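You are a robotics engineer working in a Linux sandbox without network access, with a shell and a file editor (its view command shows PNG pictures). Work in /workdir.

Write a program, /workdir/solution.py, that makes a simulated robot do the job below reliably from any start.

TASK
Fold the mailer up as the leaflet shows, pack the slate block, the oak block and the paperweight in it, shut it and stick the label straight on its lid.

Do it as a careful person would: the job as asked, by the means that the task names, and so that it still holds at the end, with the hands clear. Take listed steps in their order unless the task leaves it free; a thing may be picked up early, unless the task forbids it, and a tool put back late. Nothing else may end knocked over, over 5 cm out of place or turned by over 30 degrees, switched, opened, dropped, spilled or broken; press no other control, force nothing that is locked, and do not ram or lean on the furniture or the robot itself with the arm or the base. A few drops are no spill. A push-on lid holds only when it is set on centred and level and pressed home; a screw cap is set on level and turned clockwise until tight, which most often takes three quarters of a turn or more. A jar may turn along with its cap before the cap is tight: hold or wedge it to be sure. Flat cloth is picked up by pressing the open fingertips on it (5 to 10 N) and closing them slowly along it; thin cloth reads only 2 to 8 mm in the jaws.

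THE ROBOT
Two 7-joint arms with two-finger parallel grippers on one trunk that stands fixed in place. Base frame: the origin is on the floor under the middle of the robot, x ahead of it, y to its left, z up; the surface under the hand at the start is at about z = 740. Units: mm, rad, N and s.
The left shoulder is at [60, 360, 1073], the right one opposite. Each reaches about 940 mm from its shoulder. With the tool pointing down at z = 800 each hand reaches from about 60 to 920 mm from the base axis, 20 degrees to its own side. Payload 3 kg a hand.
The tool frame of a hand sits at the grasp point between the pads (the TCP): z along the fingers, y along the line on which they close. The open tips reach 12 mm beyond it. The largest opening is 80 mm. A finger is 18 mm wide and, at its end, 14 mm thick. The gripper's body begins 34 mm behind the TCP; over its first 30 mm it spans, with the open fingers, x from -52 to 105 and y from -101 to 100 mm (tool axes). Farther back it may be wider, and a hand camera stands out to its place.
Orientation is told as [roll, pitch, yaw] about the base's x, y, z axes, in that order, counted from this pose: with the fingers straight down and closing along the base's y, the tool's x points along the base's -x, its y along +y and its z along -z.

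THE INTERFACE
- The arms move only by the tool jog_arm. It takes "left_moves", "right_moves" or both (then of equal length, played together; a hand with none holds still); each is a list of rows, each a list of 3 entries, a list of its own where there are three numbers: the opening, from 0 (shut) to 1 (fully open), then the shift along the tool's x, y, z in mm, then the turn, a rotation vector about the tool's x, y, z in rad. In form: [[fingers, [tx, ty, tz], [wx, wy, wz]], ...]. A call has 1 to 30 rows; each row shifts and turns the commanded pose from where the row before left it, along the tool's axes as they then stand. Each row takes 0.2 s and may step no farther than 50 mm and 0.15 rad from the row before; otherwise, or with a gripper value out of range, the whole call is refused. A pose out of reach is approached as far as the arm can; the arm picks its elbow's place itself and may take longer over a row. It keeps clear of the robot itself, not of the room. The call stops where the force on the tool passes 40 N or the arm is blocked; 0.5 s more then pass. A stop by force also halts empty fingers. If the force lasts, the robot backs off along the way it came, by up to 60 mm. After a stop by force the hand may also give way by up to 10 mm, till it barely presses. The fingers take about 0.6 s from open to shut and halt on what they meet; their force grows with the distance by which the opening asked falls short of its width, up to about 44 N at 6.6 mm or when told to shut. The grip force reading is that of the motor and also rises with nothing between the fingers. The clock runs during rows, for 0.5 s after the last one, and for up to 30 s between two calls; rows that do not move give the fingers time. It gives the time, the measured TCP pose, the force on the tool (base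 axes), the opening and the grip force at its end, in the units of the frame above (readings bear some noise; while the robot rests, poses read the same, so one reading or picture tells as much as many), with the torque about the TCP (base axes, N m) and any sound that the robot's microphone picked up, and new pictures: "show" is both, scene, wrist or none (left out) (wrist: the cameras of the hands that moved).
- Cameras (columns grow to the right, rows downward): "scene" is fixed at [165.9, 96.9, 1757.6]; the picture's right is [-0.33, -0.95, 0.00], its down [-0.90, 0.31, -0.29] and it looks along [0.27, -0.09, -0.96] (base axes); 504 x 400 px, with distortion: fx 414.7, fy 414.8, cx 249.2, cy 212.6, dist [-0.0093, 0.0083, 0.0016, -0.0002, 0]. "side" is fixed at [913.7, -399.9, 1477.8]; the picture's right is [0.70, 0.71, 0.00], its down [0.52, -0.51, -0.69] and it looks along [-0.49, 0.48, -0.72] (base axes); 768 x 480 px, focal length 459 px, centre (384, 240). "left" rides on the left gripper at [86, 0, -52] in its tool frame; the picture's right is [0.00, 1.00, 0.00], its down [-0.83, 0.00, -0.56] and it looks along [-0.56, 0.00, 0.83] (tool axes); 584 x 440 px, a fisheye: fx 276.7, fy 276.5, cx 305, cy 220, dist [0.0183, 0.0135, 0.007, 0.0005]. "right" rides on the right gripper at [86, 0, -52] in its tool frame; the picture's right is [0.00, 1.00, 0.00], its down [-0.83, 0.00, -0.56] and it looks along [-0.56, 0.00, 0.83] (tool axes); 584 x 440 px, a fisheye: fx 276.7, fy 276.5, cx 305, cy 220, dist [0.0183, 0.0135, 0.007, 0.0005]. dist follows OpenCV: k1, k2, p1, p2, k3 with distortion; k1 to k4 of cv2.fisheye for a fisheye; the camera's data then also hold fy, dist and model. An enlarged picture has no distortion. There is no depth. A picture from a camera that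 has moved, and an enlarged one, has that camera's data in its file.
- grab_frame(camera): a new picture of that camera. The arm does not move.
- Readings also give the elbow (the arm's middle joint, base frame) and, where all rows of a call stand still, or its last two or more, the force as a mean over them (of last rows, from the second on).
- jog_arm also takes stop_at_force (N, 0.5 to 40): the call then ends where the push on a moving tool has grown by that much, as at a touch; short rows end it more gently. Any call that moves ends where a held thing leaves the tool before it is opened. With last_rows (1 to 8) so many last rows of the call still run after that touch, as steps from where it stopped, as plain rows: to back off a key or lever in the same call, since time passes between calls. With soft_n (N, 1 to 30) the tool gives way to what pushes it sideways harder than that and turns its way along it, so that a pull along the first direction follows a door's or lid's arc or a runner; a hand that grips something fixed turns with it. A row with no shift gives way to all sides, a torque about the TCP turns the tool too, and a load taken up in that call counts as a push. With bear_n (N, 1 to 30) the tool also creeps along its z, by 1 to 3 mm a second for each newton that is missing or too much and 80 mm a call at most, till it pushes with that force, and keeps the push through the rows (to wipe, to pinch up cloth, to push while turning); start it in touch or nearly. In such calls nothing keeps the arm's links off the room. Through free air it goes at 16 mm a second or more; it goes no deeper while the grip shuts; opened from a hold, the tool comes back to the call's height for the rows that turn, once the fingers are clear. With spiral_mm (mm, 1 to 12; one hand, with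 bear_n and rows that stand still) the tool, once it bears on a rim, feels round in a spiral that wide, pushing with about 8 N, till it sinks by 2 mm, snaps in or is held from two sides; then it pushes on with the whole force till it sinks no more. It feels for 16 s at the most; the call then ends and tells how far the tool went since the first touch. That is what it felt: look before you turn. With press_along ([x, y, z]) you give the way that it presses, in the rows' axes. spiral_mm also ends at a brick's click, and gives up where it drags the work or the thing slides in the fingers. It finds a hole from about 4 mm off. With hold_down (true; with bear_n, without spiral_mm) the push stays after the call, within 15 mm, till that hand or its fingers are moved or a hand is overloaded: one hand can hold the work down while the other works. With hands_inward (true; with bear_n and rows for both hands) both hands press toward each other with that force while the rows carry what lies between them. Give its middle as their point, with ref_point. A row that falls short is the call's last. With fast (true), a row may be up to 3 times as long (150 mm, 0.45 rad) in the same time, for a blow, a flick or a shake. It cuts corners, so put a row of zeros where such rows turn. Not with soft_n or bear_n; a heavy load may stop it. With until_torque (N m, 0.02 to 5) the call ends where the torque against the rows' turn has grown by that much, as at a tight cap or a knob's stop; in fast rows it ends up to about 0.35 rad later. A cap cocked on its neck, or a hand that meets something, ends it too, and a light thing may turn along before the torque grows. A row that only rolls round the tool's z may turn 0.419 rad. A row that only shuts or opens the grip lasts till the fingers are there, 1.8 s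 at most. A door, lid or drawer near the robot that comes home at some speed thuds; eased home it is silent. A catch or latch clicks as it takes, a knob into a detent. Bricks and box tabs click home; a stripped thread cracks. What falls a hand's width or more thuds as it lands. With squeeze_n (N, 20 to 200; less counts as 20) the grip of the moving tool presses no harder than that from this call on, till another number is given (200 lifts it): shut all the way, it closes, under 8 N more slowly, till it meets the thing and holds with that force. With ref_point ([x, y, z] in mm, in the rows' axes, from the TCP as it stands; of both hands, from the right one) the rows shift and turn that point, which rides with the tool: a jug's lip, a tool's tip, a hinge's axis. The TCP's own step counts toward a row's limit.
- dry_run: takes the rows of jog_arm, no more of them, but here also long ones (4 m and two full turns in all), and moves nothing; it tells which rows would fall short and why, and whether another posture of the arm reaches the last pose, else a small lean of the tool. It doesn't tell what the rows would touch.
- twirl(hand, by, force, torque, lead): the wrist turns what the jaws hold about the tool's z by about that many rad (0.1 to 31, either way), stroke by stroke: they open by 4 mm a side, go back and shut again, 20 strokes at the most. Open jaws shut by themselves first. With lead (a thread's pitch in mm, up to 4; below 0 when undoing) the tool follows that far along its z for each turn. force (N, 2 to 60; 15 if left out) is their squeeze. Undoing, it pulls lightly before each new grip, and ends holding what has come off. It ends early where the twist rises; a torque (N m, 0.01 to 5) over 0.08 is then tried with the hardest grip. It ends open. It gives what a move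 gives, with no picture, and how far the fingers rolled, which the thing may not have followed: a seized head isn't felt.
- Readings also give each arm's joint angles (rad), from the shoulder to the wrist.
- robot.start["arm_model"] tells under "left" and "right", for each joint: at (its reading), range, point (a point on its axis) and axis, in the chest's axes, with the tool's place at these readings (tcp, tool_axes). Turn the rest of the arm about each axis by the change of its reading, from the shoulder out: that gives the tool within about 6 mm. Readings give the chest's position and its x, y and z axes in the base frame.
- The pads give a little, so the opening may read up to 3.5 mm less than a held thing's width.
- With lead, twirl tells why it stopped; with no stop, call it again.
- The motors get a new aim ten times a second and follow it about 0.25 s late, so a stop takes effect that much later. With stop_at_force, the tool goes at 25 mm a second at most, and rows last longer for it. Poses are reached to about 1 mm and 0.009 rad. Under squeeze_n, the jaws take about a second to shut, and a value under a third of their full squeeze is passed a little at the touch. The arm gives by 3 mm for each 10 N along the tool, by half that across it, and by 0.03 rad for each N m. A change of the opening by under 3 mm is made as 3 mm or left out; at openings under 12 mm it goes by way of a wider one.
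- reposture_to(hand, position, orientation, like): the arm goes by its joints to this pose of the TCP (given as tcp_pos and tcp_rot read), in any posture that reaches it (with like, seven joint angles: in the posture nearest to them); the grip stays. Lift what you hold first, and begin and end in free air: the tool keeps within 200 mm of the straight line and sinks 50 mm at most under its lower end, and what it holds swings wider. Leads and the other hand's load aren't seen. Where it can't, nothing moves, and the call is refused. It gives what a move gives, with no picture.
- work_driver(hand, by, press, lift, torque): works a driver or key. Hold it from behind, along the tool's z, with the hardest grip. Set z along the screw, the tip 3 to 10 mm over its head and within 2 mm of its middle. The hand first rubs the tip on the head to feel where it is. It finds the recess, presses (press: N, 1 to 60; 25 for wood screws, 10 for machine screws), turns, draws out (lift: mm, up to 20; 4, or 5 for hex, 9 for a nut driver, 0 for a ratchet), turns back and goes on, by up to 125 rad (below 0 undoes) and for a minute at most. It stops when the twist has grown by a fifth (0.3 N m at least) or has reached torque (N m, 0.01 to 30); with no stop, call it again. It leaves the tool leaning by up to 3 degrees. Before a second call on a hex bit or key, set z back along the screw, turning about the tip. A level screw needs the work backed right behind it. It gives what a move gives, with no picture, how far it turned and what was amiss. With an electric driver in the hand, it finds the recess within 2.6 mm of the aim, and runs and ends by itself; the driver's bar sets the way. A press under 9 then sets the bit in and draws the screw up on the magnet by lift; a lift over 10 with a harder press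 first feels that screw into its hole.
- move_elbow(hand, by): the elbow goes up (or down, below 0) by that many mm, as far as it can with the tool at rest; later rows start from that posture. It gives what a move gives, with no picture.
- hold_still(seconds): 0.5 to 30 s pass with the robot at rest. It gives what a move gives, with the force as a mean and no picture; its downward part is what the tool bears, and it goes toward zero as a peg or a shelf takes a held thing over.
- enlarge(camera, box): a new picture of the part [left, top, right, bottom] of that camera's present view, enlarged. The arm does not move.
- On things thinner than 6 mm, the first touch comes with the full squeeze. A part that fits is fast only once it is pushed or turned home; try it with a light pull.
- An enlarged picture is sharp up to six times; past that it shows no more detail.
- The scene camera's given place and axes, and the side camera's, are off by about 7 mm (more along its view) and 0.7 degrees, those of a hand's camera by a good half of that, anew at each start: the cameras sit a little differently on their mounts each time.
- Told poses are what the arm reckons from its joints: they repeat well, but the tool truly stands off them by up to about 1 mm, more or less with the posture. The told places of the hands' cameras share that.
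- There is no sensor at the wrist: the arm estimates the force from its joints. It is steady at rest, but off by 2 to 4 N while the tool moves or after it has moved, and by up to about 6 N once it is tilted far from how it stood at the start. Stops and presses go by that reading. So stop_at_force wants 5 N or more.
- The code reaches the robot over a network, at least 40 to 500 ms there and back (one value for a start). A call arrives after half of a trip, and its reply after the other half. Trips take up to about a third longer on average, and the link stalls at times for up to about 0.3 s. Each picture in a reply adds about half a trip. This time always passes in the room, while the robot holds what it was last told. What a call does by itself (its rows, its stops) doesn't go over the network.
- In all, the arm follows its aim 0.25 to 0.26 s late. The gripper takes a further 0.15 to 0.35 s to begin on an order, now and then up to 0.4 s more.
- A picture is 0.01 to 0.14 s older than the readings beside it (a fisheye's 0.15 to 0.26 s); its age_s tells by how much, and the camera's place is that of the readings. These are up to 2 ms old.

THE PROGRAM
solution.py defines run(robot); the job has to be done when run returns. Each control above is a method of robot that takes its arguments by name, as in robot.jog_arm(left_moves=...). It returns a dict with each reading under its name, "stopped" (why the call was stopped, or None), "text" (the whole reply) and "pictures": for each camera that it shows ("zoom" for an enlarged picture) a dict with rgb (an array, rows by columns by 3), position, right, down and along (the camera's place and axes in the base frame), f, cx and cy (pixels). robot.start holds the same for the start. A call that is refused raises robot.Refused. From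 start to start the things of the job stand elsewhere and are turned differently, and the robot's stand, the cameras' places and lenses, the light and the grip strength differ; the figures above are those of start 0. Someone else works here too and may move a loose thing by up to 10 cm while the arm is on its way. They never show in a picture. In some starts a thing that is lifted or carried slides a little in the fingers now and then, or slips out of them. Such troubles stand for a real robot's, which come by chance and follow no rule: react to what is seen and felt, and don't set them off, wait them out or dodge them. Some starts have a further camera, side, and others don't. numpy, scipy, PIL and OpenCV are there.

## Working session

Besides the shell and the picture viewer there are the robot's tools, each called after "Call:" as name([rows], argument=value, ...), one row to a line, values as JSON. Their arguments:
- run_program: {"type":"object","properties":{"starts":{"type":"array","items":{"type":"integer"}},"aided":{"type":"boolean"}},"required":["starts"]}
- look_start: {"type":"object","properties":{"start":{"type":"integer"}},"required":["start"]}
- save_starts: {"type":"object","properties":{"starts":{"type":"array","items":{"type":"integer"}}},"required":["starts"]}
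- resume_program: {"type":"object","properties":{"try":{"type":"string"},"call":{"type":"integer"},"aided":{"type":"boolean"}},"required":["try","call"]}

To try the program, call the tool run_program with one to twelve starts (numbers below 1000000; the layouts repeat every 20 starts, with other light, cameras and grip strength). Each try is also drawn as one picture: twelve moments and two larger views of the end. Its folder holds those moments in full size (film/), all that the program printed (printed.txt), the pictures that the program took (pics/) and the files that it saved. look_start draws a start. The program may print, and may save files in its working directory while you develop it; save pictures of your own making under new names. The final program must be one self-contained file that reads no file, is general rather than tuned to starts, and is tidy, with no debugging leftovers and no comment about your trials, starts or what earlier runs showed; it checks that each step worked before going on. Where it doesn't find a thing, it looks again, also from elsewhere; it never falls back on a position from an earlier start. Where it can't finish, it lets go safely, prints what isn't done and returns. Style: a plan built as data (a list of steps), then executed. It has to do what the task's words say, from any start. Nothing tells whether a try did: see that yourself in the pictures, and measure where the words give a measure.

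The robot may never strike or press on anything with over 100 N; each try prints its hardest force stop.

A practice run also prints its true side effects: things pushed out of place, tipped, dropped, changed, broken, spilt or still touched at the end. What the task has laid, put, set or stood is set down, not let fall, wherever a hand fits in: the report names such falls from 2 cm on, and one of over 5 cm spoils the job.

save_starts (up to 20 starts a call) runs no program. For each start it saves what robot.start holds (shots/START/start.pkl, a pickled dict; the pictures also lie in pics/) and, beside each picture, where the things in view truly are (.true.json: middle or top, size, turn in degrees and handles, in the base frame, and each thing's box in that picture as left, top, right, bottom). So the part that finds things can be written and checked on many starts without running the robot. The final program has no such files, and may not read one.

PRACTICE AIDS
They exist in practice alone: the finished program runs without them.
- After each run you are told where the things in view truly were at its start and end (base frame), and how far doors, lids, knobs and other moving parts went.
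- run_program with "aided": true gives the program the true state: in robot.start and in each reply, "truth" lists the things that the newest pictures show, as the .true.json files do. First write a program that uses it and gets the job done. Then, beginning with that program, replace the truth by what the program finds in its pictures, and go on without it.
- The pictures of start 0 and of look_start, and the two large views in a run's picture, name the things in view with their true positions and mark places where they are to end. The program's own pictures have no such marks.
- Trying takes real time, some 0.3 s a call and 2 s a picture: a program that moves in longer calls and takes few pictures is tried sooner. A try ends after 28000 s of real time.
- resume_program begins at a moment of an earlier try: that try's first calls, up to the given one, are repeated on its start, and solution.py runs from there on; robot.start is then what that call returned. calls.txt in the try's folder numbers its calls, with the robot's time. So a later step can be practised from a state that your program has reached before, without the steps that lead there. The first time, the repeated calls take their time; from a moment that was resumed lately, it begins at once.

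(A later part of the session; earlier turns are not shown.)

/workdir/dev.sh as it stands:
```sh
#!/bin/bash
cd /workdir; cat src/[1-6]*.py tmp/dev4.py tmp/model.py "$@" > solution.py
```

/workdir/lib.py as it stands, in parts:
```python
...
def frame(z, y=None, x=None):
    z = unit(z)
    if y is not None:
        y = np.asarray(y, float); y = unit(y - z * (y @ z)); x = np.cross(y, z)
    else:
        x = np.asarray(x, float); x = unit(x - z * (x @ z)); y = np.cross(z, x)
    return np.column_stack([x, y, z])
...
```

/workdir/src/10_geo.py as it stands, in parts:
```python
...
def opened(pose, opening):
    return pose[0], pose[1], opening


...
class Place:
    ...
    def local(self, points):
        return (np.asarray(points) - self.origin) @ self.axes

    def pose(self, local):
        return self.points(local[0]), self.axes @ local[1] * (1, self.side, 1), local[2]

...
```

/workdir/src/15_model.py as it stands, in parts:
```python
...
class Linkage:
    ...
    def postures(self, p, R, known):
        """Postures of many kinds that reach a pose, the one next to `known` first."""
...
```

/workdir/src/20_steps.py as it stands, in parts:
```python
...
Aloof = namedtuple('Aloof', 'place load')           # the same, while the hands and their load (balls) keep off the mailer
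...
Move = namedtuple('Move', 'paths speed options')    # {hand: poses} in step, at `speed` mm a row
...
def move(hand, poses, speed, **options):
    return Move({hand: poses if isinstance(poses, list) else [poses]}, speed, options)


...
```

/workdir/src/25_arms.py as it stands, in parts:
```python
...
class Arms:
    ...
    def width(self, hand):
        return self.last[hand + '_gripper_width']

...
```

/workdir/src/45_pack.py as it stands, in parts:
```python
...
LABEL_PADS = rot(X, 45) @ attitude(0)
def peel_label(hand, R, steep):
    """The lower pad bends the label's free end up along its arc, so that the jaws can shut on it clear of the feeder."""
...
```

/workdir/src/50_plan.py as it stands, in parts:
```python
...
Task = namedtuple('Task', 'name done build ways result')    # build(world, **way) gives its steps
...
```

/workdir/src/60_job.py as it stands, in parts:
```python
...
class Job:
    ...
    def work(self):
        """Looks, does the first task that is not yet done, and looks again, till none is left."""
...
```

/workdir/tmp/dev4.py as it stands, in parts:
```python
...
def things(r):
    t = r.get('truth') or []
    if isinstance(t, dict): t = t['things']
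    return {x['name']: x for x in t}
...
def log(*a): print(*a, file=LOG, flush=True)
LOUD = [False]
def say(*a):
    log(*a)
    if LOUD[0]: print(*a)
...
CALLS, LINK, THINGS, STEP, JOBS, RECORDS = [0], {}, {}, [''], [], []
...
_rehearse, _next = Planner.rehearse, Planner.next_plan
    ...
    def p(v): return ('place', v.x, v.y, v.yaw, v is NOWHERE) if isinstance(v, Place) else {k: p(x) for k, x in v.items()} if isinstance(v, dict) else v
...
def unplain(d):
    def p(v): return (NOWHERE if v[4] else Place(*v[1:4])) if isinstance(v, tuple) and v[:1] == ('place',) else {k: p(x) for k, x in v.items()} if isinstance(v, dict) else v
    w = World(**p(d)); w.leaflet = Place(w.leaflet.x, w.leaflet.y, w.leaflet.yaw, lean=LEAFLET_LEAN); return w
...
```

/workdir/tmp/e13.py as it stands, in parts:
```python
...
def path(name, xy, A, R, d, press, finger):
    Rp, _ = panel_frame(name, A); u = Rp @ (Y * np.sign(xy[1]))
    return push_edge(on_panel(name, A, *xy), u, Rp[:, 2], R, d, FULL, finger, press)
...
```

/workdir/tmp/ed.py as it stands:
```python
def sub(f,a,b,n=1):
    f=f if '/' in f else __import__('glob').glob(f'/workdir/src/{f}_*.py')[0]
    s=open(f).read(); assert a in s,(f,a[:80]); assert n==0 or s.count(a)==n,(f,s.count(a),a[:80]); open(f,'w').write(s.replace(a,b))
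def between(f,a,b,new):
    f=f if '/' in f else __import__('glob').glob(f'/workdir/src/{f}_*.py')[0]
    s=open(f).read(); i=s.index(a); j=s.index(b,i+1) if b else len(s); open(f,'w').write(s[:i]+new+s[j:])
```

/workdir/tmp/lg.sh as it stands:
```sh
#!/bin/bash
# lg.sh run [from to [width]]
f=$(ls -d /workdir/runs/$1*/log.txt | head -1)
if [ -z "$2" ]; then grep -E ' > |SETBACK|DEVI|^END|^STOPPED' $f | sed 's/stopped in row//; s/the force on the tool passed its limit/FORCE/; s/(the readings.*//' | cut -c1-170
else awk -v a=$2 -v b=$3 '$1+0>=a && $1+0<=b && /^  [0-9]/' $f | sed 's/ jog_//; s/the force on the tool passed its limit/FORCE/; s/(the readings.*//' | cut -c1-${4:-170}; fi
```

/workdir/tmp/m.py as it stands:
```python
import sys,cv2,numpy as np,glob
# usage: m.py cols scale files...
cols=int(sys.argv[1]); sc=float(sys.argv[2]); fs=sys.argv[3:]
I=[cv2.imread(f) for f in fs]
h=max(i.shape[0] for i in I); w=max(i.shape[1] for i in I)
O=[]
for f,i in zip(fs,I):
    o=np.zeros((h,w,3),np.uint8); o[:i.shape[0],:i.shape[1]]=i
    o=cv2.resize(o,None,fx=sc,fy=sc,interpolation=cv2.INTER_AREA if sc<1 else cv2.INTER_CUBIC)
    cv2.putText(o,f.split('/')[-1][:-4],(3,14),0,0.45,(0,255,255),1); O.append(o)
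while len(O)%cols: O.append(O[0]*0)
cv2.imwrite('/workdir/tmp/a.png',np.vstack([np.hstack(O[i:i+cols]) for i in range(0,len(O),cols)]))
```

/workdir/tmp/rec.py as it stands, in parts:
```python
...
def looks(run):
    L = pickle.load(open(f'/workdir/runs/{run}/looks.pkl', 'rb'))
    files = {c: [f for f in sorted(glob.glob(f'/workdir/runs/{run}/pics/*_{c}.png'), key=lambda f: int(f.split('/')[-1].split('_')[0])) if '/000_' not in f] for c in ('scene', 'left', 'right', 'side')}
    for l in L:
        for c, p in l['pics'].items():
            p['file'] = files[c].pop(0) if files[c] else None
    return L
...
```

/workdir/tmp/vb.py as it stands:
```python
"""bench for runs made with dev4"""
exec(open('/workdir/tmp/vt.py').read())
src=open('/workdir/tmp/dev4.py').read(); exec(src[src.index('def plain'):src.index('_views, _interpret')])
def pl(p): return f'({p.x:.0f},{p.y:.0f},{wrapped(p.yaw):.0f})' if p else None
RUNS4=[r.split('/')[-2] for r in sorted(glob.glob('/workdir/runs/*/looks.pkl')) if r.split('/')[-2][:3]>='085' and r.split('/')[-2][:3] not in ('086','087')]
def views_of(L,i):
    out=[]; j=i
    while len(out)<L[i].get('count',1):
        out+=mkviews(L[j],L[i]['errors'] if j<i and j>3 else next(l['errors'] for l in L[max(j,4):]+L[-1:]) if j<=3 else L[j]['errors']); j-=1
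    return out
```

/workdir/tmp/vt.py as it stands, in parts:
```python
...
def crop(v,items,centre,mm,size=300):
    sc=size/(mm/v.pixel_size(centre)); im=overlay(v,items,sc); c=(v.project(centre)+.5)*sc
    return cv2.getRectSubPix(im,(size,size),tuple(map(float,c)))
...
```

```bash
cd /workdir; awk '/^636 /,/^695 t=/' runs/089_start100/log.txt | sed 's/ jog_//; s/\[[^]]*=[^]]*\] //' | cut -c1-150 | grep -v ' repo ' | head -32; ls runs/090_start124/pics | awk -F_ '$1>=625 && $1<=700' | grep png | tr '\n' ' '
```

```text
636 t=1207 (478,32,-89) > lay the label on  1,r,l,18,0,25 m=19 (1r 0s)
  640 1R t=1216 m[478, 32, 741],-89,0 l[1,0,-1]w61@[-360.1,32.4,156.6] r[3,-2,2]w80
   label_under 35 (547,407,-72) -> (547,408,-72) (548,406,-72)
  642 3M t=1218 m[478, 32, 741],-89,0 l[0,0,1]w61@[-364.5,40.3,116.4] r[3,-2,2]w80
  643 4M t=1220 m[478, 32, 741],-89,0 l[1,0,1]w61@[-370.0,61.7,81.0] r[3,-1,2]w80
  644 5M t=1223 m[478, 32, 741],-89,0 l[-1,0,1]w30@[-369.3,59.1,102.0] r[2,-2,2]w80
  645 6M t=1224 m[478, 32, 741],-89,0 l[-1,0,2]w0@[-369.2,59.0,102.0] r[2,-2,2]w80
  646 8M t=1228 m[478, 32, 741],-89,0 l[0,0,3]w0@[-374.4,73.9,157.0] r[2,-2,2]w80
  647 9M t=1230 m[478, 32, 741],-89,0 l[-1,0,3]w0@[-370.7,61.2,222.1] r[2,-2,2]w80
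   label_under 36 (547,408,-72) -> (542,407,-72) (564,412,-72)
   SETBACK call 648 step 10C: the label stayed on the feeder
  649 10C t=1231 m[478, 32, 741],-89,0 l[-1,0,3]w8@[-370.7,61.3,222.1] r[2,-2,2]w80
  650 10C t=1233 m[478, 32, 741],-89,0 l[-1,-1,3]w8@[-361.8,35.0,275.3] r[2,-2,3]w80
  651 10C t=1234 m[478, 32, 741],-89,0 l[-1,0,3]w8@[-362.6,35.1,300.5] r[2,-2,2]w80
  655 1R t=1242 m[478, 32, 741],-89,0 l[0,0,0]w80@[-288.7,-43.0,319.8] r[2,-2,4]w80
   look 37 {} feeder (547,407,-72) filled 176 label None {'s': '(470,84,-179)', 'o': '(471,45,-179)', 'p': '(474,-3,-178)', 'l': '(564,412,-72)'}
658 t=1242 (478,32,-89) > lay the label on  -1,r,l,18,0,25 m=19 (120r 3s)
  661 1R t=1251 m[478, 32, 741],-89,0 l[0,1,0]w61@[-359.8,31.9,156.3] r[2,-2,3]w80
   label_under 38 (547,407,-72) -> (564,411,-72) (564,412,-72)
  663 3M t=1253 m[478, 32, 741],-89,0 l[0,-1,1]w61@[-367.4,58.0,115.9] r[1,-2,3]w80
  664 4M t=1255 m[478, 32, 741],-89,0 l[0,0,2]w61@[-373.8,78.5,81.8] r[1,-2,3]w80
  665 5M t=1258 m[478, 32, 741],-89,0 l[0,0,3]w30@[-372.7,76.6,101.8] r[2,-2,3]w80
  666 6M t=1259 m[478, 32, 741],-89,0 l[1,1,2]w0@[-372.9,76.7,101.8] r[2,-2,3]w80
  667 8M t=1263 m[478, 32, 741],-89,0 l[0,0,3]w0@[-377.5,91.7,157.2] r[1,-2,3]w80
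  668 9M t=1264 m[478, 32, 741],-89,0 l[0,-1,2]w0@[-373.3,78.8,222.7] r[1,-2,2]w80
   label_under 39 (564,411,-72) -> None (566,413,-72)
  671 13R t=1268 m[478, 32, 741],-89,0 l[0,0,1]w0@[14.7,-12.3,161.7] r[1,-2,2]w80
  672 14M t=1273 m[477, 32, 741],-89,0 l[-3,-1,0]w0@[14.5,-33.2,93.3] r[1,-2,2]w80
  675 15R t=1280 m[477, 32, 741],-89,0 l[-1,-1,1]w0 r[1,-4,1]w16@[30.8,59.7,111.9]
  676 16M t=1283 m[477, 32, 741],-89,0 l[0,-1,1]w0 r[3,-2,1]w16@[18.0,34.0,91.3]
  677 17T t=1284 m[477, 32, 741],-89,0 l[-1,-1,2]w0 r[4,-2,0]w16@[17.8,33.9,85.3]
  678 18P t=1285 m[477, 32, 741],-89,0 l[-1,-1,2]w0 r[5,-1,-7]w15@[17.6,34.0,85.0]
634_scene.png 635_left.png 636_right.png 670_scene.png 671_left.png 672_right.png 676_left.png 683_left.png 690_scene.png 691_left.png 692_right.png 696_left.png 
```

```bash
cd /workdir; python3 - <<'E'
exec(open('/workdir/tmp/vb.py').read())
fs=[]
for r,ii in (('090_start124',(32,33,35,42)),('089_start100',(35,36,38,39))):
    L=rec.looks(r)
    for i in ii: fs.append(L[i]['pics']['left']['file'])
print(fs)
import os
os.system('python3 tmp/m.py 4 0.8 '+' '.join(fs))
E
```

```text
['/workdir/runs/090_start124/pics/676_left.png', '/workdir/runs/090_start124/pics/683_left.png', '/workdir/runs/090_start124/pics/696_left.png', '/workdir/runs/090_start124/pics/746_left.png', '/workdir/runs/089_start100/pics/691_left.png', '/workdir/runs/089_start100/pics/698_left.png', '/workdir/runs/089_start100/pics/712_left.png', '/workdir/runs/089_start100/pics/719_left.png']
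```

View /workdir/tmp/a.png

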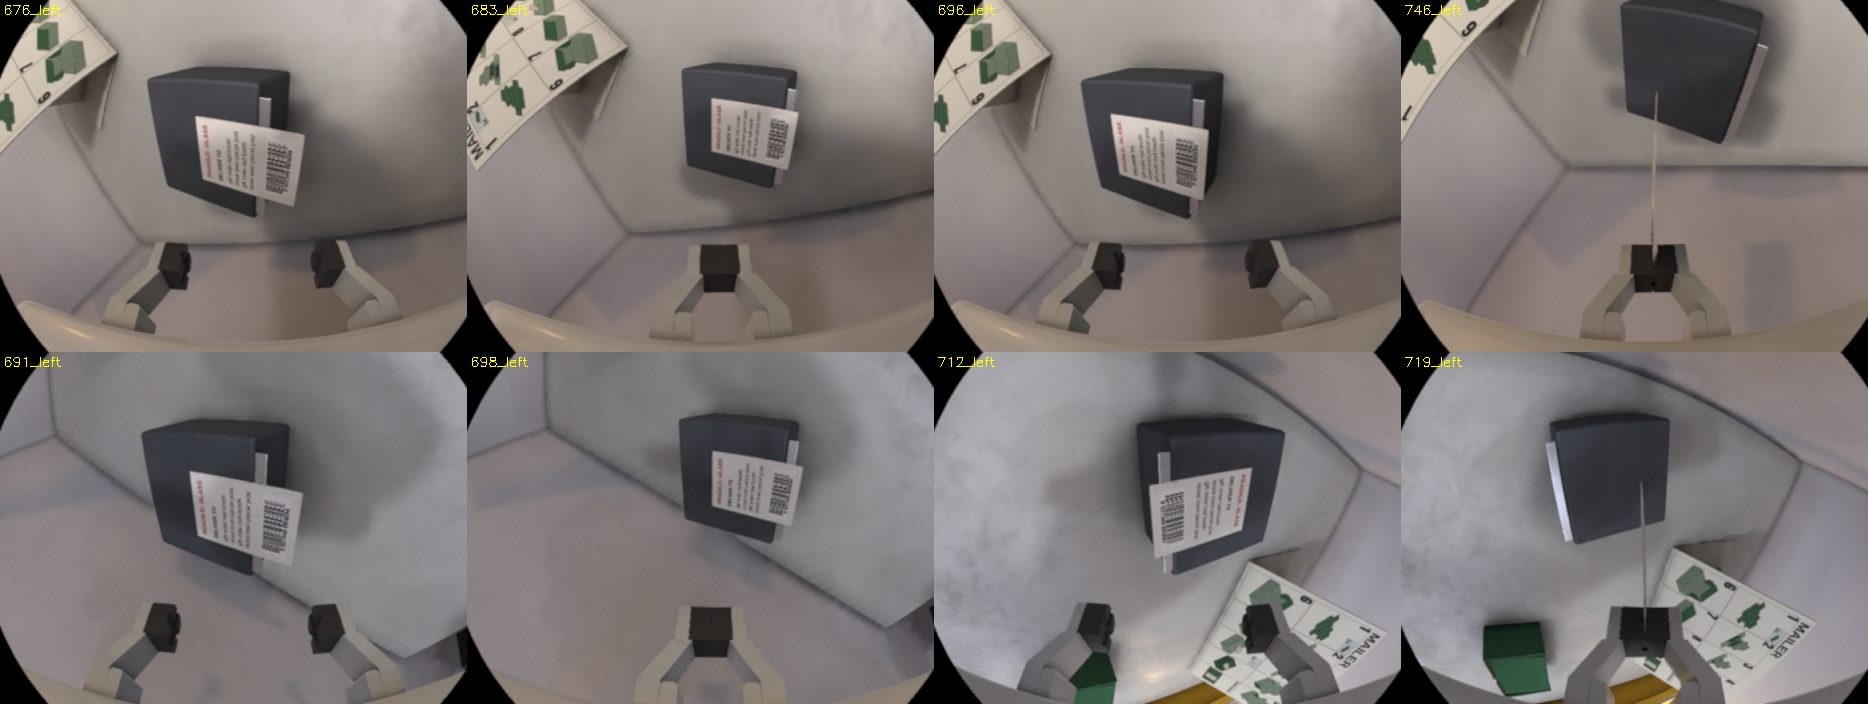

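```bash
cd /workdir; cat tmp/e50.py; echo ----; cat tmp/e.py | head -40; grep -h 'lay the label' runs/08[5-9]*/log.txt runs/09*/log.txt | awk -F'> ' '{print $2}' | awk '{print $5}' | sort | uniq -c; grep -l 'stayed on the feeder' runs/*/log.txt
```

```text
def run(robot):
    job = Job(robot); LOUD[0] = True
    w = job.world = job.eyes.survey(job); print(w.edge, w.bench, pl(w.feeder))
    R = LABEL_PADS @ rot(Y, -22)
    t = Task('p', None, lambda world: [Aloof(world.feeder), *peel_label('left', R, 18)], [{}], replace)
    p = _rehearse(job.planner, w, t, {}, -200); print(p.margin)
    steps = p.steps[:-2]
    for i, step in enumerate(steps):
        job.posture = p.postures.get(i); STEP[0] = str(i)
        getattr(job, type(step).__name__.lower())(*step)
        if i in (4, 5, 6, 8, 9): job.arms.call('grab_frame', camera='left')
    job.arms.call('grab_frame', camera='right'); job.arms.call('grab_frame', camera='scene')
----
exec(open('tmp/ed.py').read())
sub('10','''    label: Place = None ''','''    peeled: tuple = None    # while the label is carried: the hand, and the side and the slew of its grip
    label: Place = None ''')
sub('45','''move(hand, parted, 4), move(hand, shifted(parted, y=-32), 2)''','''note(peeled=None), move(hand, parted, 4), move(hand, shifted(parted, y=-32), 2)''')
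between('45','def stick_label','def press_label','''def stick_label(world, side, worker, holder, skew, slew, steep):
    """`skew` turns the pinning hand aside, `slew` and `steep` the carrying one, for the sake of their arms."""
    worker, side, slew = grasp = world.peeled or (worker, side, slew)
    R, holder = LABEL_PADS @ rot(Y, slew), HANDS[worker == 'left']
    peel = [] if world.peeled else [Aloof(world.feeder.seen_from(side)), *peel_label(worker, R, steep), note(peeled=grasp)]
    return [*peel, Within(world.mailer.seen_from(side)),
            *lay_label(worker, R, holder, 15 * side, 90 + skew * side * (1 if holder == 'left' else -1))]


''')
sub('20','''def raised_to(''','''def note(**facts):
    """A step that records something about the world which the pictures would not show."""
    return Call(lambda job: setattr(job, 'world', replace(job.world, **facts)))


def raised_to(''')
sub('50','replace(world, label=world.mailer))','replace(world, label=world.mailer, peeled=None))')
sub('10','''    def is_in_mailer(''','''    def carries_label(self, hand):
        return bool(self.peeled) and self.peeled[0] == hand

    def is_in_mailer(''')
sub('60','''            clear = opened(self.arms.aim[hand], max(self.arms.aim[hand][2], min(self.arms.width(hand) + 8, FULL)))
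''','''            clear = self.arms.aim[hand]
            if not (self.world and self.world.carries_label(hand)):
                clear = opened(clear, max(clear[2], min(self.arms.width(hand) + 8, FULL)))
''')
sub('60','''Reach(hand, pose, HIGH)]
                postures''','''Reach(hand, opened(pose, 0) if world.carries_label(hand) else pose, HIGH)]
                postures''')
sub('60','''            if not plan:
                raise Setback(f'found no way to''','''            if not plan or plan.margin < -30:
                raise Setback(f'found no safe way to''')
      1 -1,r,l,18,0,25
      1 -1,r,l,25,25
      1 1,l,r,0,0,25
      4 1,r,l,0,0,25
      6 1,r,l,0,0,45
      2 1,r,l,0,45
      6 1,r,l,18,-22,25
      4 1,r,l,18,0,25
      5 1,r,l,18,0,45
runs/089_start100/log.txt
runs/090_start121/log.txt
runs/090_start124/log.txt
```

```bash
cd /workdir; tmp/lg.sh 090_start121 | cut -c1-170 | tail -22; tail -32 runs/090_start121/log.txt | sed 's/ jog_//; s/\[[^]]*=[^]]*\] //' | cut -c1-170 | grep -v ' repo '; ls runs/090_start121
```

```text
289 t=547 (473,68,-90) [F=89 B=89 rI=90] > fold the left ears in  -1,r,l m=25 (6r 2s)
327 t=623 (475,67,-90) [F=89 B=89 rI=90 lFe=87 lBe=87] > raise the left side  -1,r,l m=25 (4r 1s)
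349 t=665 (476,67,-89) [F=89 B=89 rI=90 lFe=87 lBe=87 lO=37] > roll the left side in  -1,r,l m=25 (2r 1s)
380 t=722 (477,67,-89) [F=89 B=89 rI=90 lI=90] > pack the slate block  r,0,140.0 m=11 (189r 12s)
   SETBACK call 390 step 10M: the jaws lost what they held
406 t=782 (477,68,-89) [F=89 B=89 rI=90 lI=90] > pack the slate block  r,180,60.0 m=15 (47r 7s)
428 t=827 (477,68,-89) [F=89 B=89 rI=90 lI=90] > pack the oak block  r,0,60.0 m=13 (44r 8s)
450 t=878 (476,68,-89) [F=89 B=89 rI=90 lI=90] > pack the paperweight  r,0,60.0 m=14 (30r 7s)
472 t=929 (476,68,-89) [F=89 B=89 rI=90 lI=90] > crease the tuck  1,r,l m=25 (16r 5s)
499 t=990 (479,69,-88) [F=89 B=89 K=44 rI=90 lI=90] > crease the lid  -1,r m=25 (14r 5s)
517 t=1034 (482,68,-88) [F=89 B=89 L=35 K=41 rI=90 lI=90] > crease the left wing  -1,r,l m=25 (1r 0s)
541 t=1076 (478,68,-88) [F=89 B=89 L=25 K=44 rI=90 lI=90 lLw=38] > crease the right wing  1,l,r m=19 (1r 0s)
564 t=1117 (478,69,-87) [F=89 B=89 L=24 K=44 rI=90 rLw=39 lI=90 lLw=37] > put the wings in  1,l,r m=25 (1r 0s)
579 t=1147 (471,69,-87) [F=89 B=89 L=39 K=46 rI=90 rLw=88 lI=90 lLw=88] > shut the lid  -1,r,l m=25 (1r 0s)
620 t=1216 (459,68,-84) [F=89 B=89 L=91 K=90 rI=90 rLw=88 lI=90 lLw=88] > lay the label on  1,r,l,18,0,25 m=19 (1r 0s)
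   SETBACK call 631 step 10C: the label stayed on the feeder
640 t=1249 (459,68,-84) [F=89 B=89 L=91 K=90 rI=90 rLw=88 lI=90 lLw=88] > lay the label on  1,r,l,18,0,45 m=19 (120r 4s)
677 t=1322 (459,68,-84) [F=89 B=89 L=91 K=90 rI=90 rLw=88 lI=90 lLw=88] > press the label down  l,-90 m=25 (1r 0s)
   SETBACK call 679 step 1R: reposture_to was refused: the controller broke the call off; the robot may have moved
682 t=1329 (459,68,-84) [F=89 B=89 L=91 K=90 rI=90 rLw=88 lI=90 lLw=88] > press the label down  r,-90 m=25 (2r 0s)
   SETBACK call 684 step 1R: reposture_to was refused: the controller broke the call off; the robot may have moved
687 t=1336 (459,68,-84) [F=89 B=89 L=91 K=90 rI=90 rLw=88 lI=90 lLw=88] > press the label down  l,-65 m=25 (3r 1s)
  655 13R t=1285 m[459, 68, 741],-84,0 l[-2,2,1]w0@[15.5,-10.9,162.2] r[-3,1,1]w80
  656 14M t=1290 m[459, 68, 741],-84,0 l[-1,1,0]w0@[15.3,-33.3,92.1] r[-4,1,1]w80
  658 15R t=1294 m[459, 68, 741],-84,0 l[-2,-1,1]w0 r[-3,3,0]w16@[41.1,52.1,111.6]
  659 16M t=1296 m[459, 68, 741],-84,0 l[-2,-1,1]w0 r[-2,2,1]w16@[21.4,31.9,91.4]
  660 17T t=1298 m[459, 68, 741],-84,0 l[-1,-1,1]w0 r[-3,4,1]w16@[21.7,32.6,84.8]
  661 18P t=1299 m[459, 68, 741],-84,0 l[-1,0,2]w0 r[-1,4,-6]w16@[21.5,32.8,84.4]
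  662 18P t=1300 m[459, 68, 741],-84,0 l[-1,0,2]w0 r[-2,3,-9]w16@[21.6,32.8,84.3]
  663 20M t=1300 m[459, 68, 741],-84,0 l[-1,1,3]w16@[15.3,-27.6,98.8] r[-2,3,-9]w16
  664 21M t=1304 m[459, 68, 741],-84,0 l[-4,0,2]w16@[15.1,-59.2,98.2] r[-2,3,-9]w16
  665 22M t=1306 m[459, 68, 741],-84,0 l[-3,1,3]w16@[15.9,-127.3,161.5] r[-2,4,-8]w16
  666 23M t=1308 SLOW107 m[459, 68, 741],-84,0 l[-2,2,2]w16 r[-1,3,1]w16@[20.3,31.5,98.8]
  667 24M t=1310 SLOW174 m[459, 68, 741],-84,0 l[-2,2,2]w16 r[-4,2,1]w16@[80.0,92.8,169.8]
  668 27R t=1311 SLOW141 m[459, 68, 741],-84,0 l[1,0,3]w16@[15.1,-127.4,299.8] r[-3,2,-1]w16
  671 27R t=1316 SLOW220 m[459, 68, 741],-84,0 l[1,2,3]w79@[-253.9,-2.2,319.9] r[-3,3,2]w16
  672 28R t=1318 SLOW144 m[459, 68, 741],-84,0 l[0,1,0]w79 r[-4,1,0]w16@[80.4,92.0,301.0]
  674 28R t=1322 SLOW205 m[459, 68, 741],-84,0 l[0,-1,2]w79 r[-1,1,0]w80@[353.3,-65.9,319.9]
   look 38 {} feeder (641,437,-90) filled 4967 label (452,53,-84) {'s': '(448,119,-173)', 'o': '(453,80,7)', 'p': '(459,32,-173)', 'l': '(451,52,-84)'}
677 t=1322 (459,68,-84) > press the label down  l,-90 m=25 (1r 0s)
  678 1R REFUSED reposture_to was refused: the controller broke the call off; the robot may have moved
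   SETBACK call 679 step 1R: reposture_to was refused: the controller broke the call off; the robot may have moved
   look 39 {} feeder (641,437,-90) filled 4963 label (452,53,-84) {'s': '(448,119,-173)', 'o': '(453,80,7)', 'p': '(459,32,-173)', 'l': '(451,52,-84)'}
682 t=1329 (459,68,-84) > press the label down  r,-90 m=25 (2r 0s)
  683 1R REFUSED reposture_to was refused: the controller broke the call off; the robot may have moved
   SETBACK call 684 step 1R: reposture_to was refused: the controller broke the call off; the robot may have moved
   look 40 {} feeder (641,437,-90) filled 4973 label (452,53,-84) {'s': '(448,119,-173)', 'o': '(453,80,7)', 'p': '(459,32,-173)', 'l': '(451,52,-84)'}
687 t=1336 (459,68,-84) > press the label down  l,-65 m=25 (3r 1s)
log.txt
looks.pkl
pics
printed.txt
solution.py
w119.pkl
w134.pkl
w178.pkl
w192.pkl
w21.pkl
w229.pkl
w252.pkl
w289.pkl
w327.pkl
w349.pkl
w380.pkl
w406.pkl
w428.pkl
w450.pkl
w472.pkl
w49.pkl
w499.pkl
w517.pkl
w541.pkl
w564.pkl
w579.pkl
w620.pkl
w640.pkl
w677.pkl
w682.pkl
w687.pkl
w78.pkl
w98.pkl
```

```bash
cd /workdir; grep -c SLOW runs/08[89]*/log.txt runs/090*/log.txt | grep -v ':0'; python3 - <<'E'
import glob,re,numpy as np
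for f in sorted(glob.glob('runs/08[5-9]*/log.txt')+glob.glob('runs/09*/log.txt')):
    T=open(f).read().split('\n'); out=[]; m=None
    for l in T:
        x=re.search(r' m\[(-?\d+), (-?\d+), (\d+)\],(-?\d+)',l)
        if x: m=list(map(int,x.groups()))
        if '> lay the label' in l: out.append(l.split('label on')[1].split()[0])
        if '> press the label' in l: out.append('P')
        if 'SETBACK' in l and out: out.append('!'+l.split(': ')[1][:22])
        x=re.search(r"label \((-?\d+),(-?\d+),(-?\d+)\).*'l': '\((-?\d+),(-?\d+),(-?\d+)",l)
        if x and l.startswith('   look'):
            v=list(map(int,x.groups())); a=np.radians(m[3]); R=np.array([[np.cos(a),np.sin(a)],[-np.sin(a),np.cos(a)]])
            out.append(f'{(R@(np.array(v[3:5])-m[:2])).round().astype(int).tolist()},{v[5]-m[3]}')
    if out: print(f.split('/')[1],' '.join(out))
E
awk '/> lay the label/,0' runs/090_start130/log.txt | sed 's/ jog_//; s/\[[^]]*=[^]]*\] //' | cut -c1-150 | grep -v ' repo ' | head -32
```

```text
runs/089_start100/log.txt:2
runs/089_start109/log.txt:2
runs/089_start111/log.txt:2
runs/089_start115/log.txt:2
runs/089_start116/log.txt:1
runs/089_start119/log.txt:1
runs/090_start121/log.txt:11
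runs/090_start123/log.txt:1
runs/090_start124/log.txt:1
runs/090_start134/log.txt:1
085_start1 -1,r,l,25,25 [14, 0],0 P [14, 0],0
085_start2 1,r,l,0,45 [13, 5],0 P [13, 5],0
085_start5 1,r,l,0,45 [16, 2],0 P [15, 2],0
088_start104 1,r,l,18,-22,25 [14, -1],0 P [14, -1],0
088_start106 1,r,l,18,0,45 [17, -2],1 P [17, -2],1
088_start107 1,r,l,0,0,45 [17, 3],-1 P [17, 3],-1
088_start110 1,r,l,0,0,45 [16, 2],0 P [16, 1],0
088_start114 1,r,l,18,-22,25 [15, -1],0 P [15, -2],0
088_start118 1,r,l,0,0,25 [17, 1],0 P [18, 1],0
089_start100 1,r,l,18,0,25 !the label stayed on th -1,r,l,18,0,25 [13, -1],1 P [13, -1],1
089_start109 1,r,l,18,0,45 !reposture_to was refus 1,l,r,0,0,25 [17, -3],1 P [18, -3],1
089_start111 1,r,l,18,-22,25 [17, -1],0 P [17, -1],0
089_start115 1,r,l,0,0,25 [15, -7],-1 P [14, -6],-1
089_start116 1,r,l,18,-22,25 [16, -2],0 P [16, -2],0
089_start119 1,r,l,0,0,25 [15, 1],0 P [15, 1],-1
090_start121 1,r,l,18,0,25 !the label stayed on th 1,r,l,18,0,45 [15, -10],0 P !reposture_to was refus [15, -10],0 P !reposture_to was refus [15, -10],0 P
090_start122 1,r,l,0,0,45 [14, 4],1 P [15, 2],1
090_start123 1,r,l,0,0,45 [17, 2],-1 P [17, 1],-1
090_start124 1,r,l,18,0,25 !the label stayed on th 1,r,l,18,0,45 !the label is not where 1,r,l,18,0,45 !the left jaws shut to  1,r,l,18,-22,25 !the label is not where 1,r,l,18,-22,25 [14, 4],-1 P [14, 4],-1
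090_start127 1,r,l,0,0,45 [15, 3],0 P [15, 3],0
090_start128 1,r,l,0,0,25 [16, 3],0 P [16, 2],0
090_start130 1,r,l,18,0,25 [17, -18],-1 P [17, -18],-1
090_start133 1,r,l,0,0,45 [17, 1],0 P [16, 2],0
579 t=1117 (462,68,-88) > lay the label on  1,r,l,18,0,25 m=19 (1r 0s)
  583 1R t=1127 m[461, 69, 741],-88,0 l[0,0,-2]w61@[-253.8,138.3,156.4] r[-1,1,1]w80
   label_under 30 (631,346,-65) -> (623,344,-64) (622,342,-65)
  585 3M t=1128 m[461, 69, 741],-88,0 l[-1,-1,-1]w61@[-254.5,139.0,116.1] r[-2,1,1]w80
  586 4M t=1130 m[461, 69, 741],-88,0 l[0,0,0]w61@[-263.9,158.3,81.6] r[-1,-1,1]w80
  587 5M t=1134 m[461, 69, 741],-88,0 l[1,0,0]w30@[-262.8,156.3,101.6] r[-1,0,1]w80
  588 6M t=1135 m[461, 69, 741],-88,0 l[0,0,-3]w1@[-262.9,156.0,102.3] r[-1,-1,1]w80
  589 8M t=1138 m[461, 69, 741],-88,0 l[-1,-1,1]w0@[-268.8,170.1,156.9] r[1,0,2]w80
  590 9M t=1140 m[461, 69, 741],-88,0 l[-1,0,1]w0@[-263.5,157.9,222.2] r[-1,1,0]w80
   label_under 31 (623,344,-64) -> None (621,342,-64)
  595 13R t=1150 m[461, 69, 741],-88,0 l[-1,0,-2]w0@[16.1,-10.7,161.6] r[-2,2,-1]w80
  596 14M t=1155 m[461, 69, 741],-88,0 l[2,0,-3]w1@[15.4,-33.3,93.5] r[1,1,0]w80
  598 15R t=1160 m[462, 69, 741],-88,0 l[2,0,-2]w0 r[-1,1,0]w16@[32.0,58.9,111.6]
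  599 16M t=1162 m[462, 69, 741],-88,0 l[1,1,-2]w0 r[-2,4,0]w16@[20.0,32.5,90.8]
  600 17T t=1164 m[462, 69, 741],-88,0 l[1,0,-2]w0 r[-3,2,-1]w16@[19.9,33.2,84.3]
  601 18P t=1165 m[462, 69, 741],-88,0 l[-1,1,0]w0 r[0,3,-7]w16@[19.8,33.2,84.2]
  602 20M t=1166 m[462, 69, 741],-88,0 l[0,0,0]w16@[15.2,-28.2,99.0] r[0,3,-8]w16
  603 21M t=1170 m[462, 69, 741],-88,0 l[-1,0,0]w16@[15.2,-60.1,98.8] r[-1,3,-7]w16
  604 22M t=1172 m[462, 69, 741],-88,0 l[-1,0,0]w16@[14.9,-127.6,162.2] r[-1,3,-7]w16
  605 23M t=1173 m[462, 69, 741],-88,0 l[-1,0,0]w16 r[-2,3,-2]w16@[19.8,33.5,98.3]
  606 24M t=1175 m[462, 69, 741],-88,0 l[-1,0,0]w16 r[-1,2,0]w16@[56.5,109.2,168.8]
  607 27R t=1176 m[462, 69, 741],-88,0 l[-1,1,0]w16@[14.9,-128.4,300.9] r[-1,4,0]w16
  610 27R t=1182 m[462, 69, 741],-88,0 l[0,-1,0]w80@[-251.7,-22.8,320.6] r[0,2,1]w16
  611 28R t=1183 m[462, 69, 741],-88,0 l[0,-1,0]w80 r[-2,2,0]w16@[57.0,110.1,300.4]
  614 28R t=1188 m[462, 69, 741],-88,0 l[1,-1,0]w80 r[0,1,-1]w80@[358.2,-44.4,320.3]
   look 32 {} feeder (631,346,-65) filled 4935 label (445,51,-89) {'s': '(454,120,-178)', 'o': '(455,81,-178)', 'p': '(458,32,2)', 'l': '(445,51,-89)'
617 t=1188 (462,68,-88) > press the label down  l,-90 m=25 (1r 0s)
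  620 1R t=1204 m[462, 69, 741],-88,0 l[0,-1,0]w16@[17.3,-2.8,106.7] r[-1,2,2]w80
  621 2M t=1205 m[462, 69, 741],-88,0 l[0,-1,-1]w16@[17.3,-2.8,89.0] r[-1,1,2]w80
  622 3T t=1207 m[462, 69, 741],-88,0 l[-1,-1,-2]w16@[17.3,-2.1,81.7] r[0,0,2]w80
  623 4P t=1208 m[462, 69, 741],-88,0 l[1,-3,-10]w16@[17.4,-2.2,81.6] r[0,0,2]w80
  624 5M t=1208 m[462, 69, 741],-88,0 l[0,0,-1]w16@[17.6,-2.7,89.5] r[0,0,2]w80
```

View /workdir/runs/090_start130/film.png

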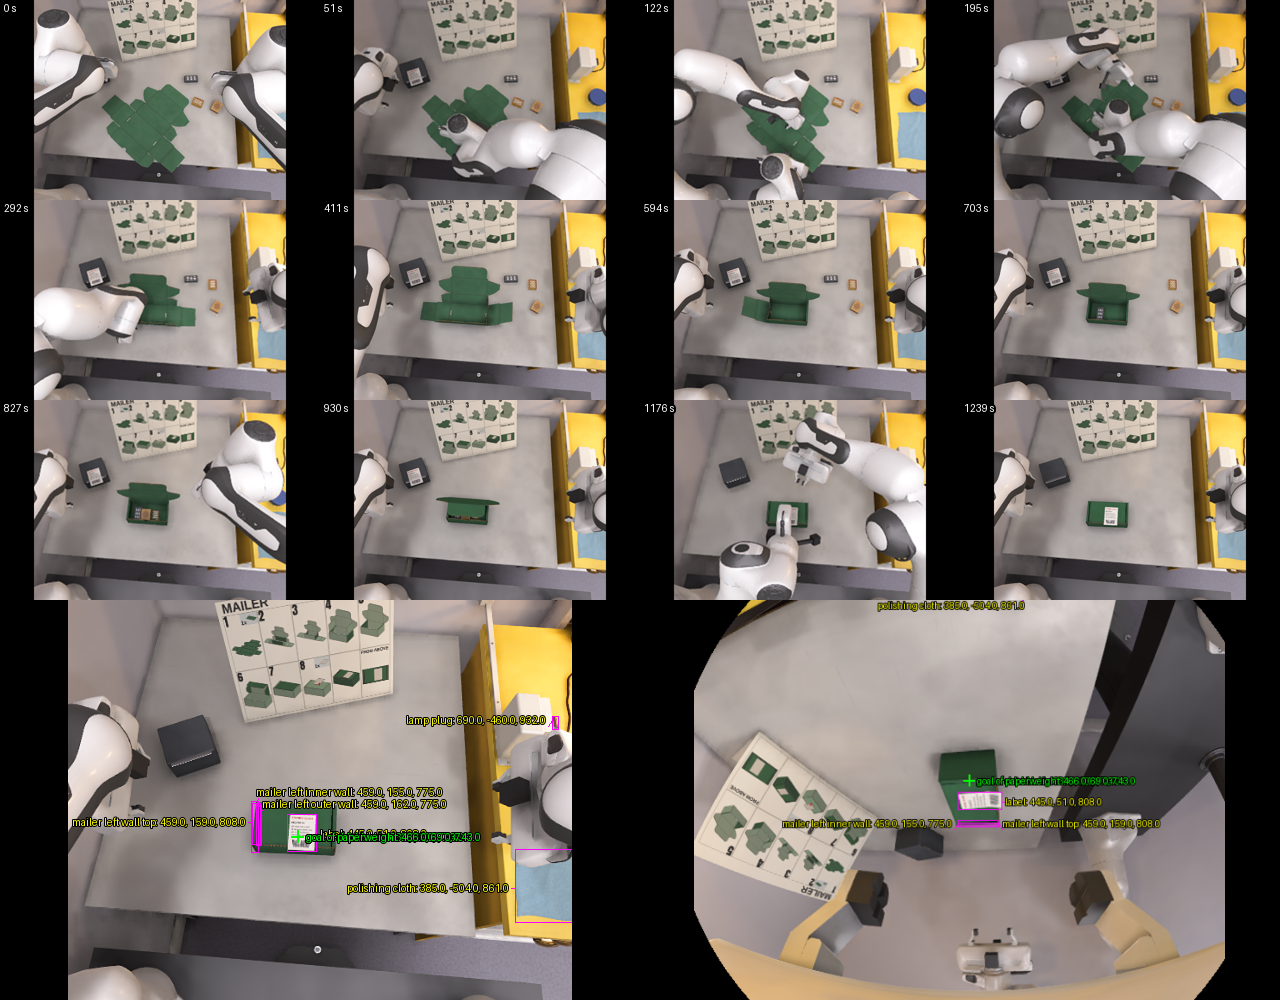

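```bash
cd /workdir
cat > tmp/mk.py <<'E'
"""python3 tmp/mk.py RUN CALL [snippet]: dev build whose restore(robot) gives a Job with the world saved at that call"""
import sys,os,glob
run,call=sys.argv[1:3]
d=glob.glob(f'/workdir/runs/{run}*')[0]
s=f"\nSAVED = pickle.loads({open(f'{d}/w{call}.pkl','rb').read()!r})\n"+f'''
def restore(robot):
    job = Job(robot); LOUD[0] = True; CALLS[0] = {call}
    job.world = unplain(SAVED['world']); job.eyes.errors.update(SAVED['errors']); job.eyes.survey = lambda j: j.world
    return job
def do(job, steps, after=None):
    t = Task('t', None, lambda world: steps, [{{}}], replace); p = _rehearse(job.planner, job.world, t, {{}}, -300); say('margin', p.margin)
    for i, step in enumerate(steps):
        job.posture = p.postures.get(i); STEP[0] = f'{{i}}{{type(step).__name__[0]}}'
        getattr(job, type(step).__name__.lower())(*step)
        if after: after(i, step)
def run(robot):
    job = restore(robot)
    if 'STOP' in globals():
        undone = job.undone
        job.undone = lambda: [u for u in undone()] if any(t.name == STOP for _, t in undone()) else []
    try: job.work()
    except Setback as e: say('STOPPED', e)
'''
s+=''.join(open(f).read() if os.path.exists(f) else f+'\n' for f in sys.argv[3:])
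open('/workdir/tmp/_snip.py','w').write(s); os.system('/workdir/dev.sh tmp/_snip.py')
E
cat > tmp/e51.py <<'E'
def run(robot):
    job = restore(robot); w = job.world
    steps = peel_label('left', LABEL_PADS, 18)
    out = []
    for s in steps[:-2]:
        if isinstance(s, Move) and len(s.paths['left']) > 2: out += [Move({'left': s.paths['left'][i:i + 2]}, s.speed, s.options) for i in range(0, 7, 2)]
        elif isinstance(s, Move) and s is steps[-3]:
            a, b = opened(steps[4].paths['left'][-1], 0), s.paths['left'][0]
            out += [move('left', (a[0] + k * (b[0] - a[0]), b[1], 0), 4) for k in (.2, .4, .7, 1)]
        else: out.append(s)
    def after(i, step):
        if isinstance(step, Move) and i > 3:
            job.arms.call('grab_frame', camera='left'); t = things(job.arms.last).get('label')
            say(i, job.frame.local(job.arms.pose('left')[0]).round(1), job.arms.width('left'), t and (job.frame.local(t['centre']).round(1), t['tilt'], t['foot_top_z']))
    do(job, [Aloof(w.feeder, ()), *out], after)
E
python3 tmp/mk.py 090_start124 624 tmp/e51.py; sed -n '620,628p' runs/090_start124/calls.txt | cut -c1-100
```

```text
620 1232.0 s reposture_to
621 1233.4 s jog_arm
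622 1233.5 s grab_frame
623 1233.7 s grab_frame
624 1233.9 s grab_frame
625 1238.1 s reposture_to
626 1240.2 s reposture_to
627 1242.1 s jog_arm
628 1242.2 s grab_frame
```

Call:
resume_program(try="090_start124", call=624, aided=true)

```text
start 124: the program ran to its end; ended at 1268 s after 29 calls; force stops 0; side effects: gift label is still touched; picture: runs/091_start124/film.png
truly, at the start (base frame, mm): mailer middle [358.0, 77.0, 741.0], turned -74.0 degrees; slate block middle [545.0, -211.0, 748.0], turned -137.0 degrees; mailer inside top [361.0, 78.0, 743.0], turned -74.0 degrees; oak block middle [641.0, -278.0, 748.0], turned 62.0 degrees; paperweight middle [608.0, -115.0, 749.0], turned -73.0 degrees; label middle [566.0, 387.0, 815.0], turned -122.0 degrees; lamp plug middle [690.0, -460.0, 932.0], turned 0.0 degrees; silver polish tin lid middle [555.0, -500.0, 879.0], turned -90.0 degrees; silver polish tin middle [555.0, -500.0, 870.0], turned -90.0 degrees; mailer left lid wing middle [489.0, 226.0, 741.0], turned to 0.0 degrees (shut 90.0, open 0.0); mailer lid middle [519.0, 124.0, 741.0], turned to -0.0 degrees (shut 90.0, open 0.0); mailer tuck flap middle [596.0, 146.0, 741.0], turned to -0.0 degrees (shut 90.0, open 0.0); mailer left back ear middle [406.0, 208.0, 741.0], turned to 0.0 degrees (shut 90.0, open 0.0); mailer back wall middle [439.0, 101.0, 741.0], turned to -0.0 degrees (shut 90.0, open 0.0); label feeder middle [600.0, 366.0, 777.0], turned -122.0 degrees; mailer right lid wing middle [549.0, 21.0, 741.0], turned to 0.0 degrees (shut 90.0, open 0.0)
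truly, at the end (base frame, mm): mailer middle [448.0, 32.0, 741.0], turned -86.0 degrees; slate block middle [436.0, 84.0, 751.0], turned 4.0 degrees; mailer inside top [452.0, 32.0, 743.0], turned -86.0 degrees; oak block middle [439.0, 45.0, 751.0], turned -176.0 degrees; paperweight middle [445.0, -4.0, 752.0], turned -176.0 degrees; label middle [466.0, 311.0, 1024.0], turned 94.0 degrees; polishing cloth middle [385.0, -504.0, 861.0], its own corners [[286.0, -397.0, 861.0], [275.0, -591.0, 861.0], [472.0, -604.0, 862.0], [483.0, -410.0, 862.0]], 100% lying open; silver polish tin lid middle [555.0, -500.0, 879.0], turned -90.0 degrees; silver polish tin middle [555.0, -500.0, 870.0], turned -90.0 degrees; mailer left wall top middle [442.0, 122.0, 808.0], turned to 93.2 degrees (shut 90.0, open 0.0); label feeder middle [601.0, 365.0, 777.0], turned -122.0 degrees; lamp plug middle [690.0, -460.0, 932.0], turned 0.0 degrees; mailer right wall top middle [454.0, -58.0, 808.0], turned to 93.8 degrees (shut 90.0, open 0.0); mailer left outer wall middle [441.0, 125.0, 775.0], turned to 89.6 degrees (shut 90.0, open 0.0); mailer left lid wing middle [444.0, 115.0, 782.0], turned to 88.3 degrees (shut 90.0, open 0.0); mailer left inner wall middle [442.0, 119.0, 775.0], turned to 86.9 degrees (shut 90.0, open 0.0)
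truly, parts that move: mailer left lid wing turns from 90 (shut) to 0 (open) degrees: 0 at the start, -1.3 to 89.9 on the way, 88.3 at the end; mailer lid turns from 90 (shut) to 0 (open) degrees: -0 at the start, -4.9 to 90.7 on the way, 90.7 at the end; mailer tuck flap turns from 90 (shut) to 0 (open) degrees: -0 at the start, -0.2 to 117.2 on the way, 88.9 at the end; mailer left back ear turns from 90 (shut) to 0 (open) degrees: 0 at the start, -1.2 to 161.1 on the way, 89.5 at the end; mailer back wall turns from 90 (shut) to 0 (open) degrees: -0 at the start, -0.2 to 91.1 on the way, 91.1 at the end; mailer right lid wing turns from 90 (shut) to 0 (open) degrees: 0 at the start, -7.6 to 92.8 on the way, 88.1 at the end; mailer right inner wall turns from 90 (shut) to 0 (open) degrees: -0 at the start, -0 to 109.6 on the way, 86.6 at the end; mailer left wall top turns from 90 (shut) to 0 (open) degrees: -0 at the start, -0.1 to 99 on the way, 93.2 at the end
margin 18.798751258205016
4 [  0.4 -14.6  81.4] 61.0 (array([ 1.4,  0.4, 75. ]), 0, [814.0, 816.0])
5 [  0.3 -12.6  95.3] 61.0 (array([ 1.4,  0.4, 80. ]), 0, [815.0, 824.0])
6 [ -0.2 -14.7  98.1] 49.0 (array([ 1.2,  2.6, 83. ]), 0, [815.0, 831.0])
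7 [  0.  -16.4 100.7] 35.9 (array([ 1.5,  4. , 86. ]), 2, [815.0, 837.0])
8 [  0.3 -16.6 101.6] 29.9 (array([ 1.8,  5.3, 87. ]), 2, [815.0, 839.0])
9 [ -0.2 -16.5 102. ] 0.5 (array([ 1.3, 15.6, 90. ]), 10, [815.0, 846.0])
11 [  0.3 -13.5 112.7] 0.2 (array([ 1.1, 17.8, 96. ]), 28, [815.0, 857.0])
12 [  0.1 -11.  123.7] 0.2 (array([  1.1,  17.8, 102. ]), 37, [815.0, 868.0])
13 [  0.6  -6.3 140.5] 0.2 (array([  1.3,  15.6, 110. ]), 61, [815.0, 885.0])
14 [  0.1  -2.5 157.4] 0.2 (array([  0.7,  12.9, 123. ]), 66, [824.0, 902.0])
```

```bash
cd /workdir; python3 - <<'E'
from PIL import Image, ImageDraw
import glob,json
fs=[f for f in sorted(glob.glob('runs/091_start124/pics/*left.png'))]
fs=[f for f in fs if 'left' in f]
import os
fs=[f for f in fs if os.path.getsize(f)][-40:]
print(len(fs),[f[-12:] for f in fs])
E
```

```text
11 ['686_left.png', '689_left.png', '691_left.png', '694_left.png', '696_left.png', '698_left.png', '700_left.png', '702_left.png', '704_left.png', '706_left.png', '708_left.png']
```

```bash
cd /workdir; cat > tmp/crops.py <<'E'
import sys
from PIL import Image, ImageDraw
cols,scale=int(sys.argv[1]),float(sys.argv[2]); box=tuple(map(int,sys.argv[3].split(','))); fs=sys.argv[4:]
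w,h=int((box[2]-box[0])*scale),int((box[3]-box[1])*scale)
M=Image.new('RGB',(cols*w,-(-len(fs)//cols)*h))
for i,f in enumerate(fs):
    im=Image.open(f).convert('RGB').crop(box).resize((w,h),Image.BICUBIC); ImageDraw.Draw(im).text((3,3),f.split('/')[-1][:-4],fill='yellow'); M.paste(im,(i%cols*w,i//cols*h))
M.save('/workdir/tmp/a.png')
E
python3 tmp/crops.py 5 1.2 150,120,450,400 $(ls runs/091_start124/pics/*left.png | tail -10)
```

```text
(no output)
```

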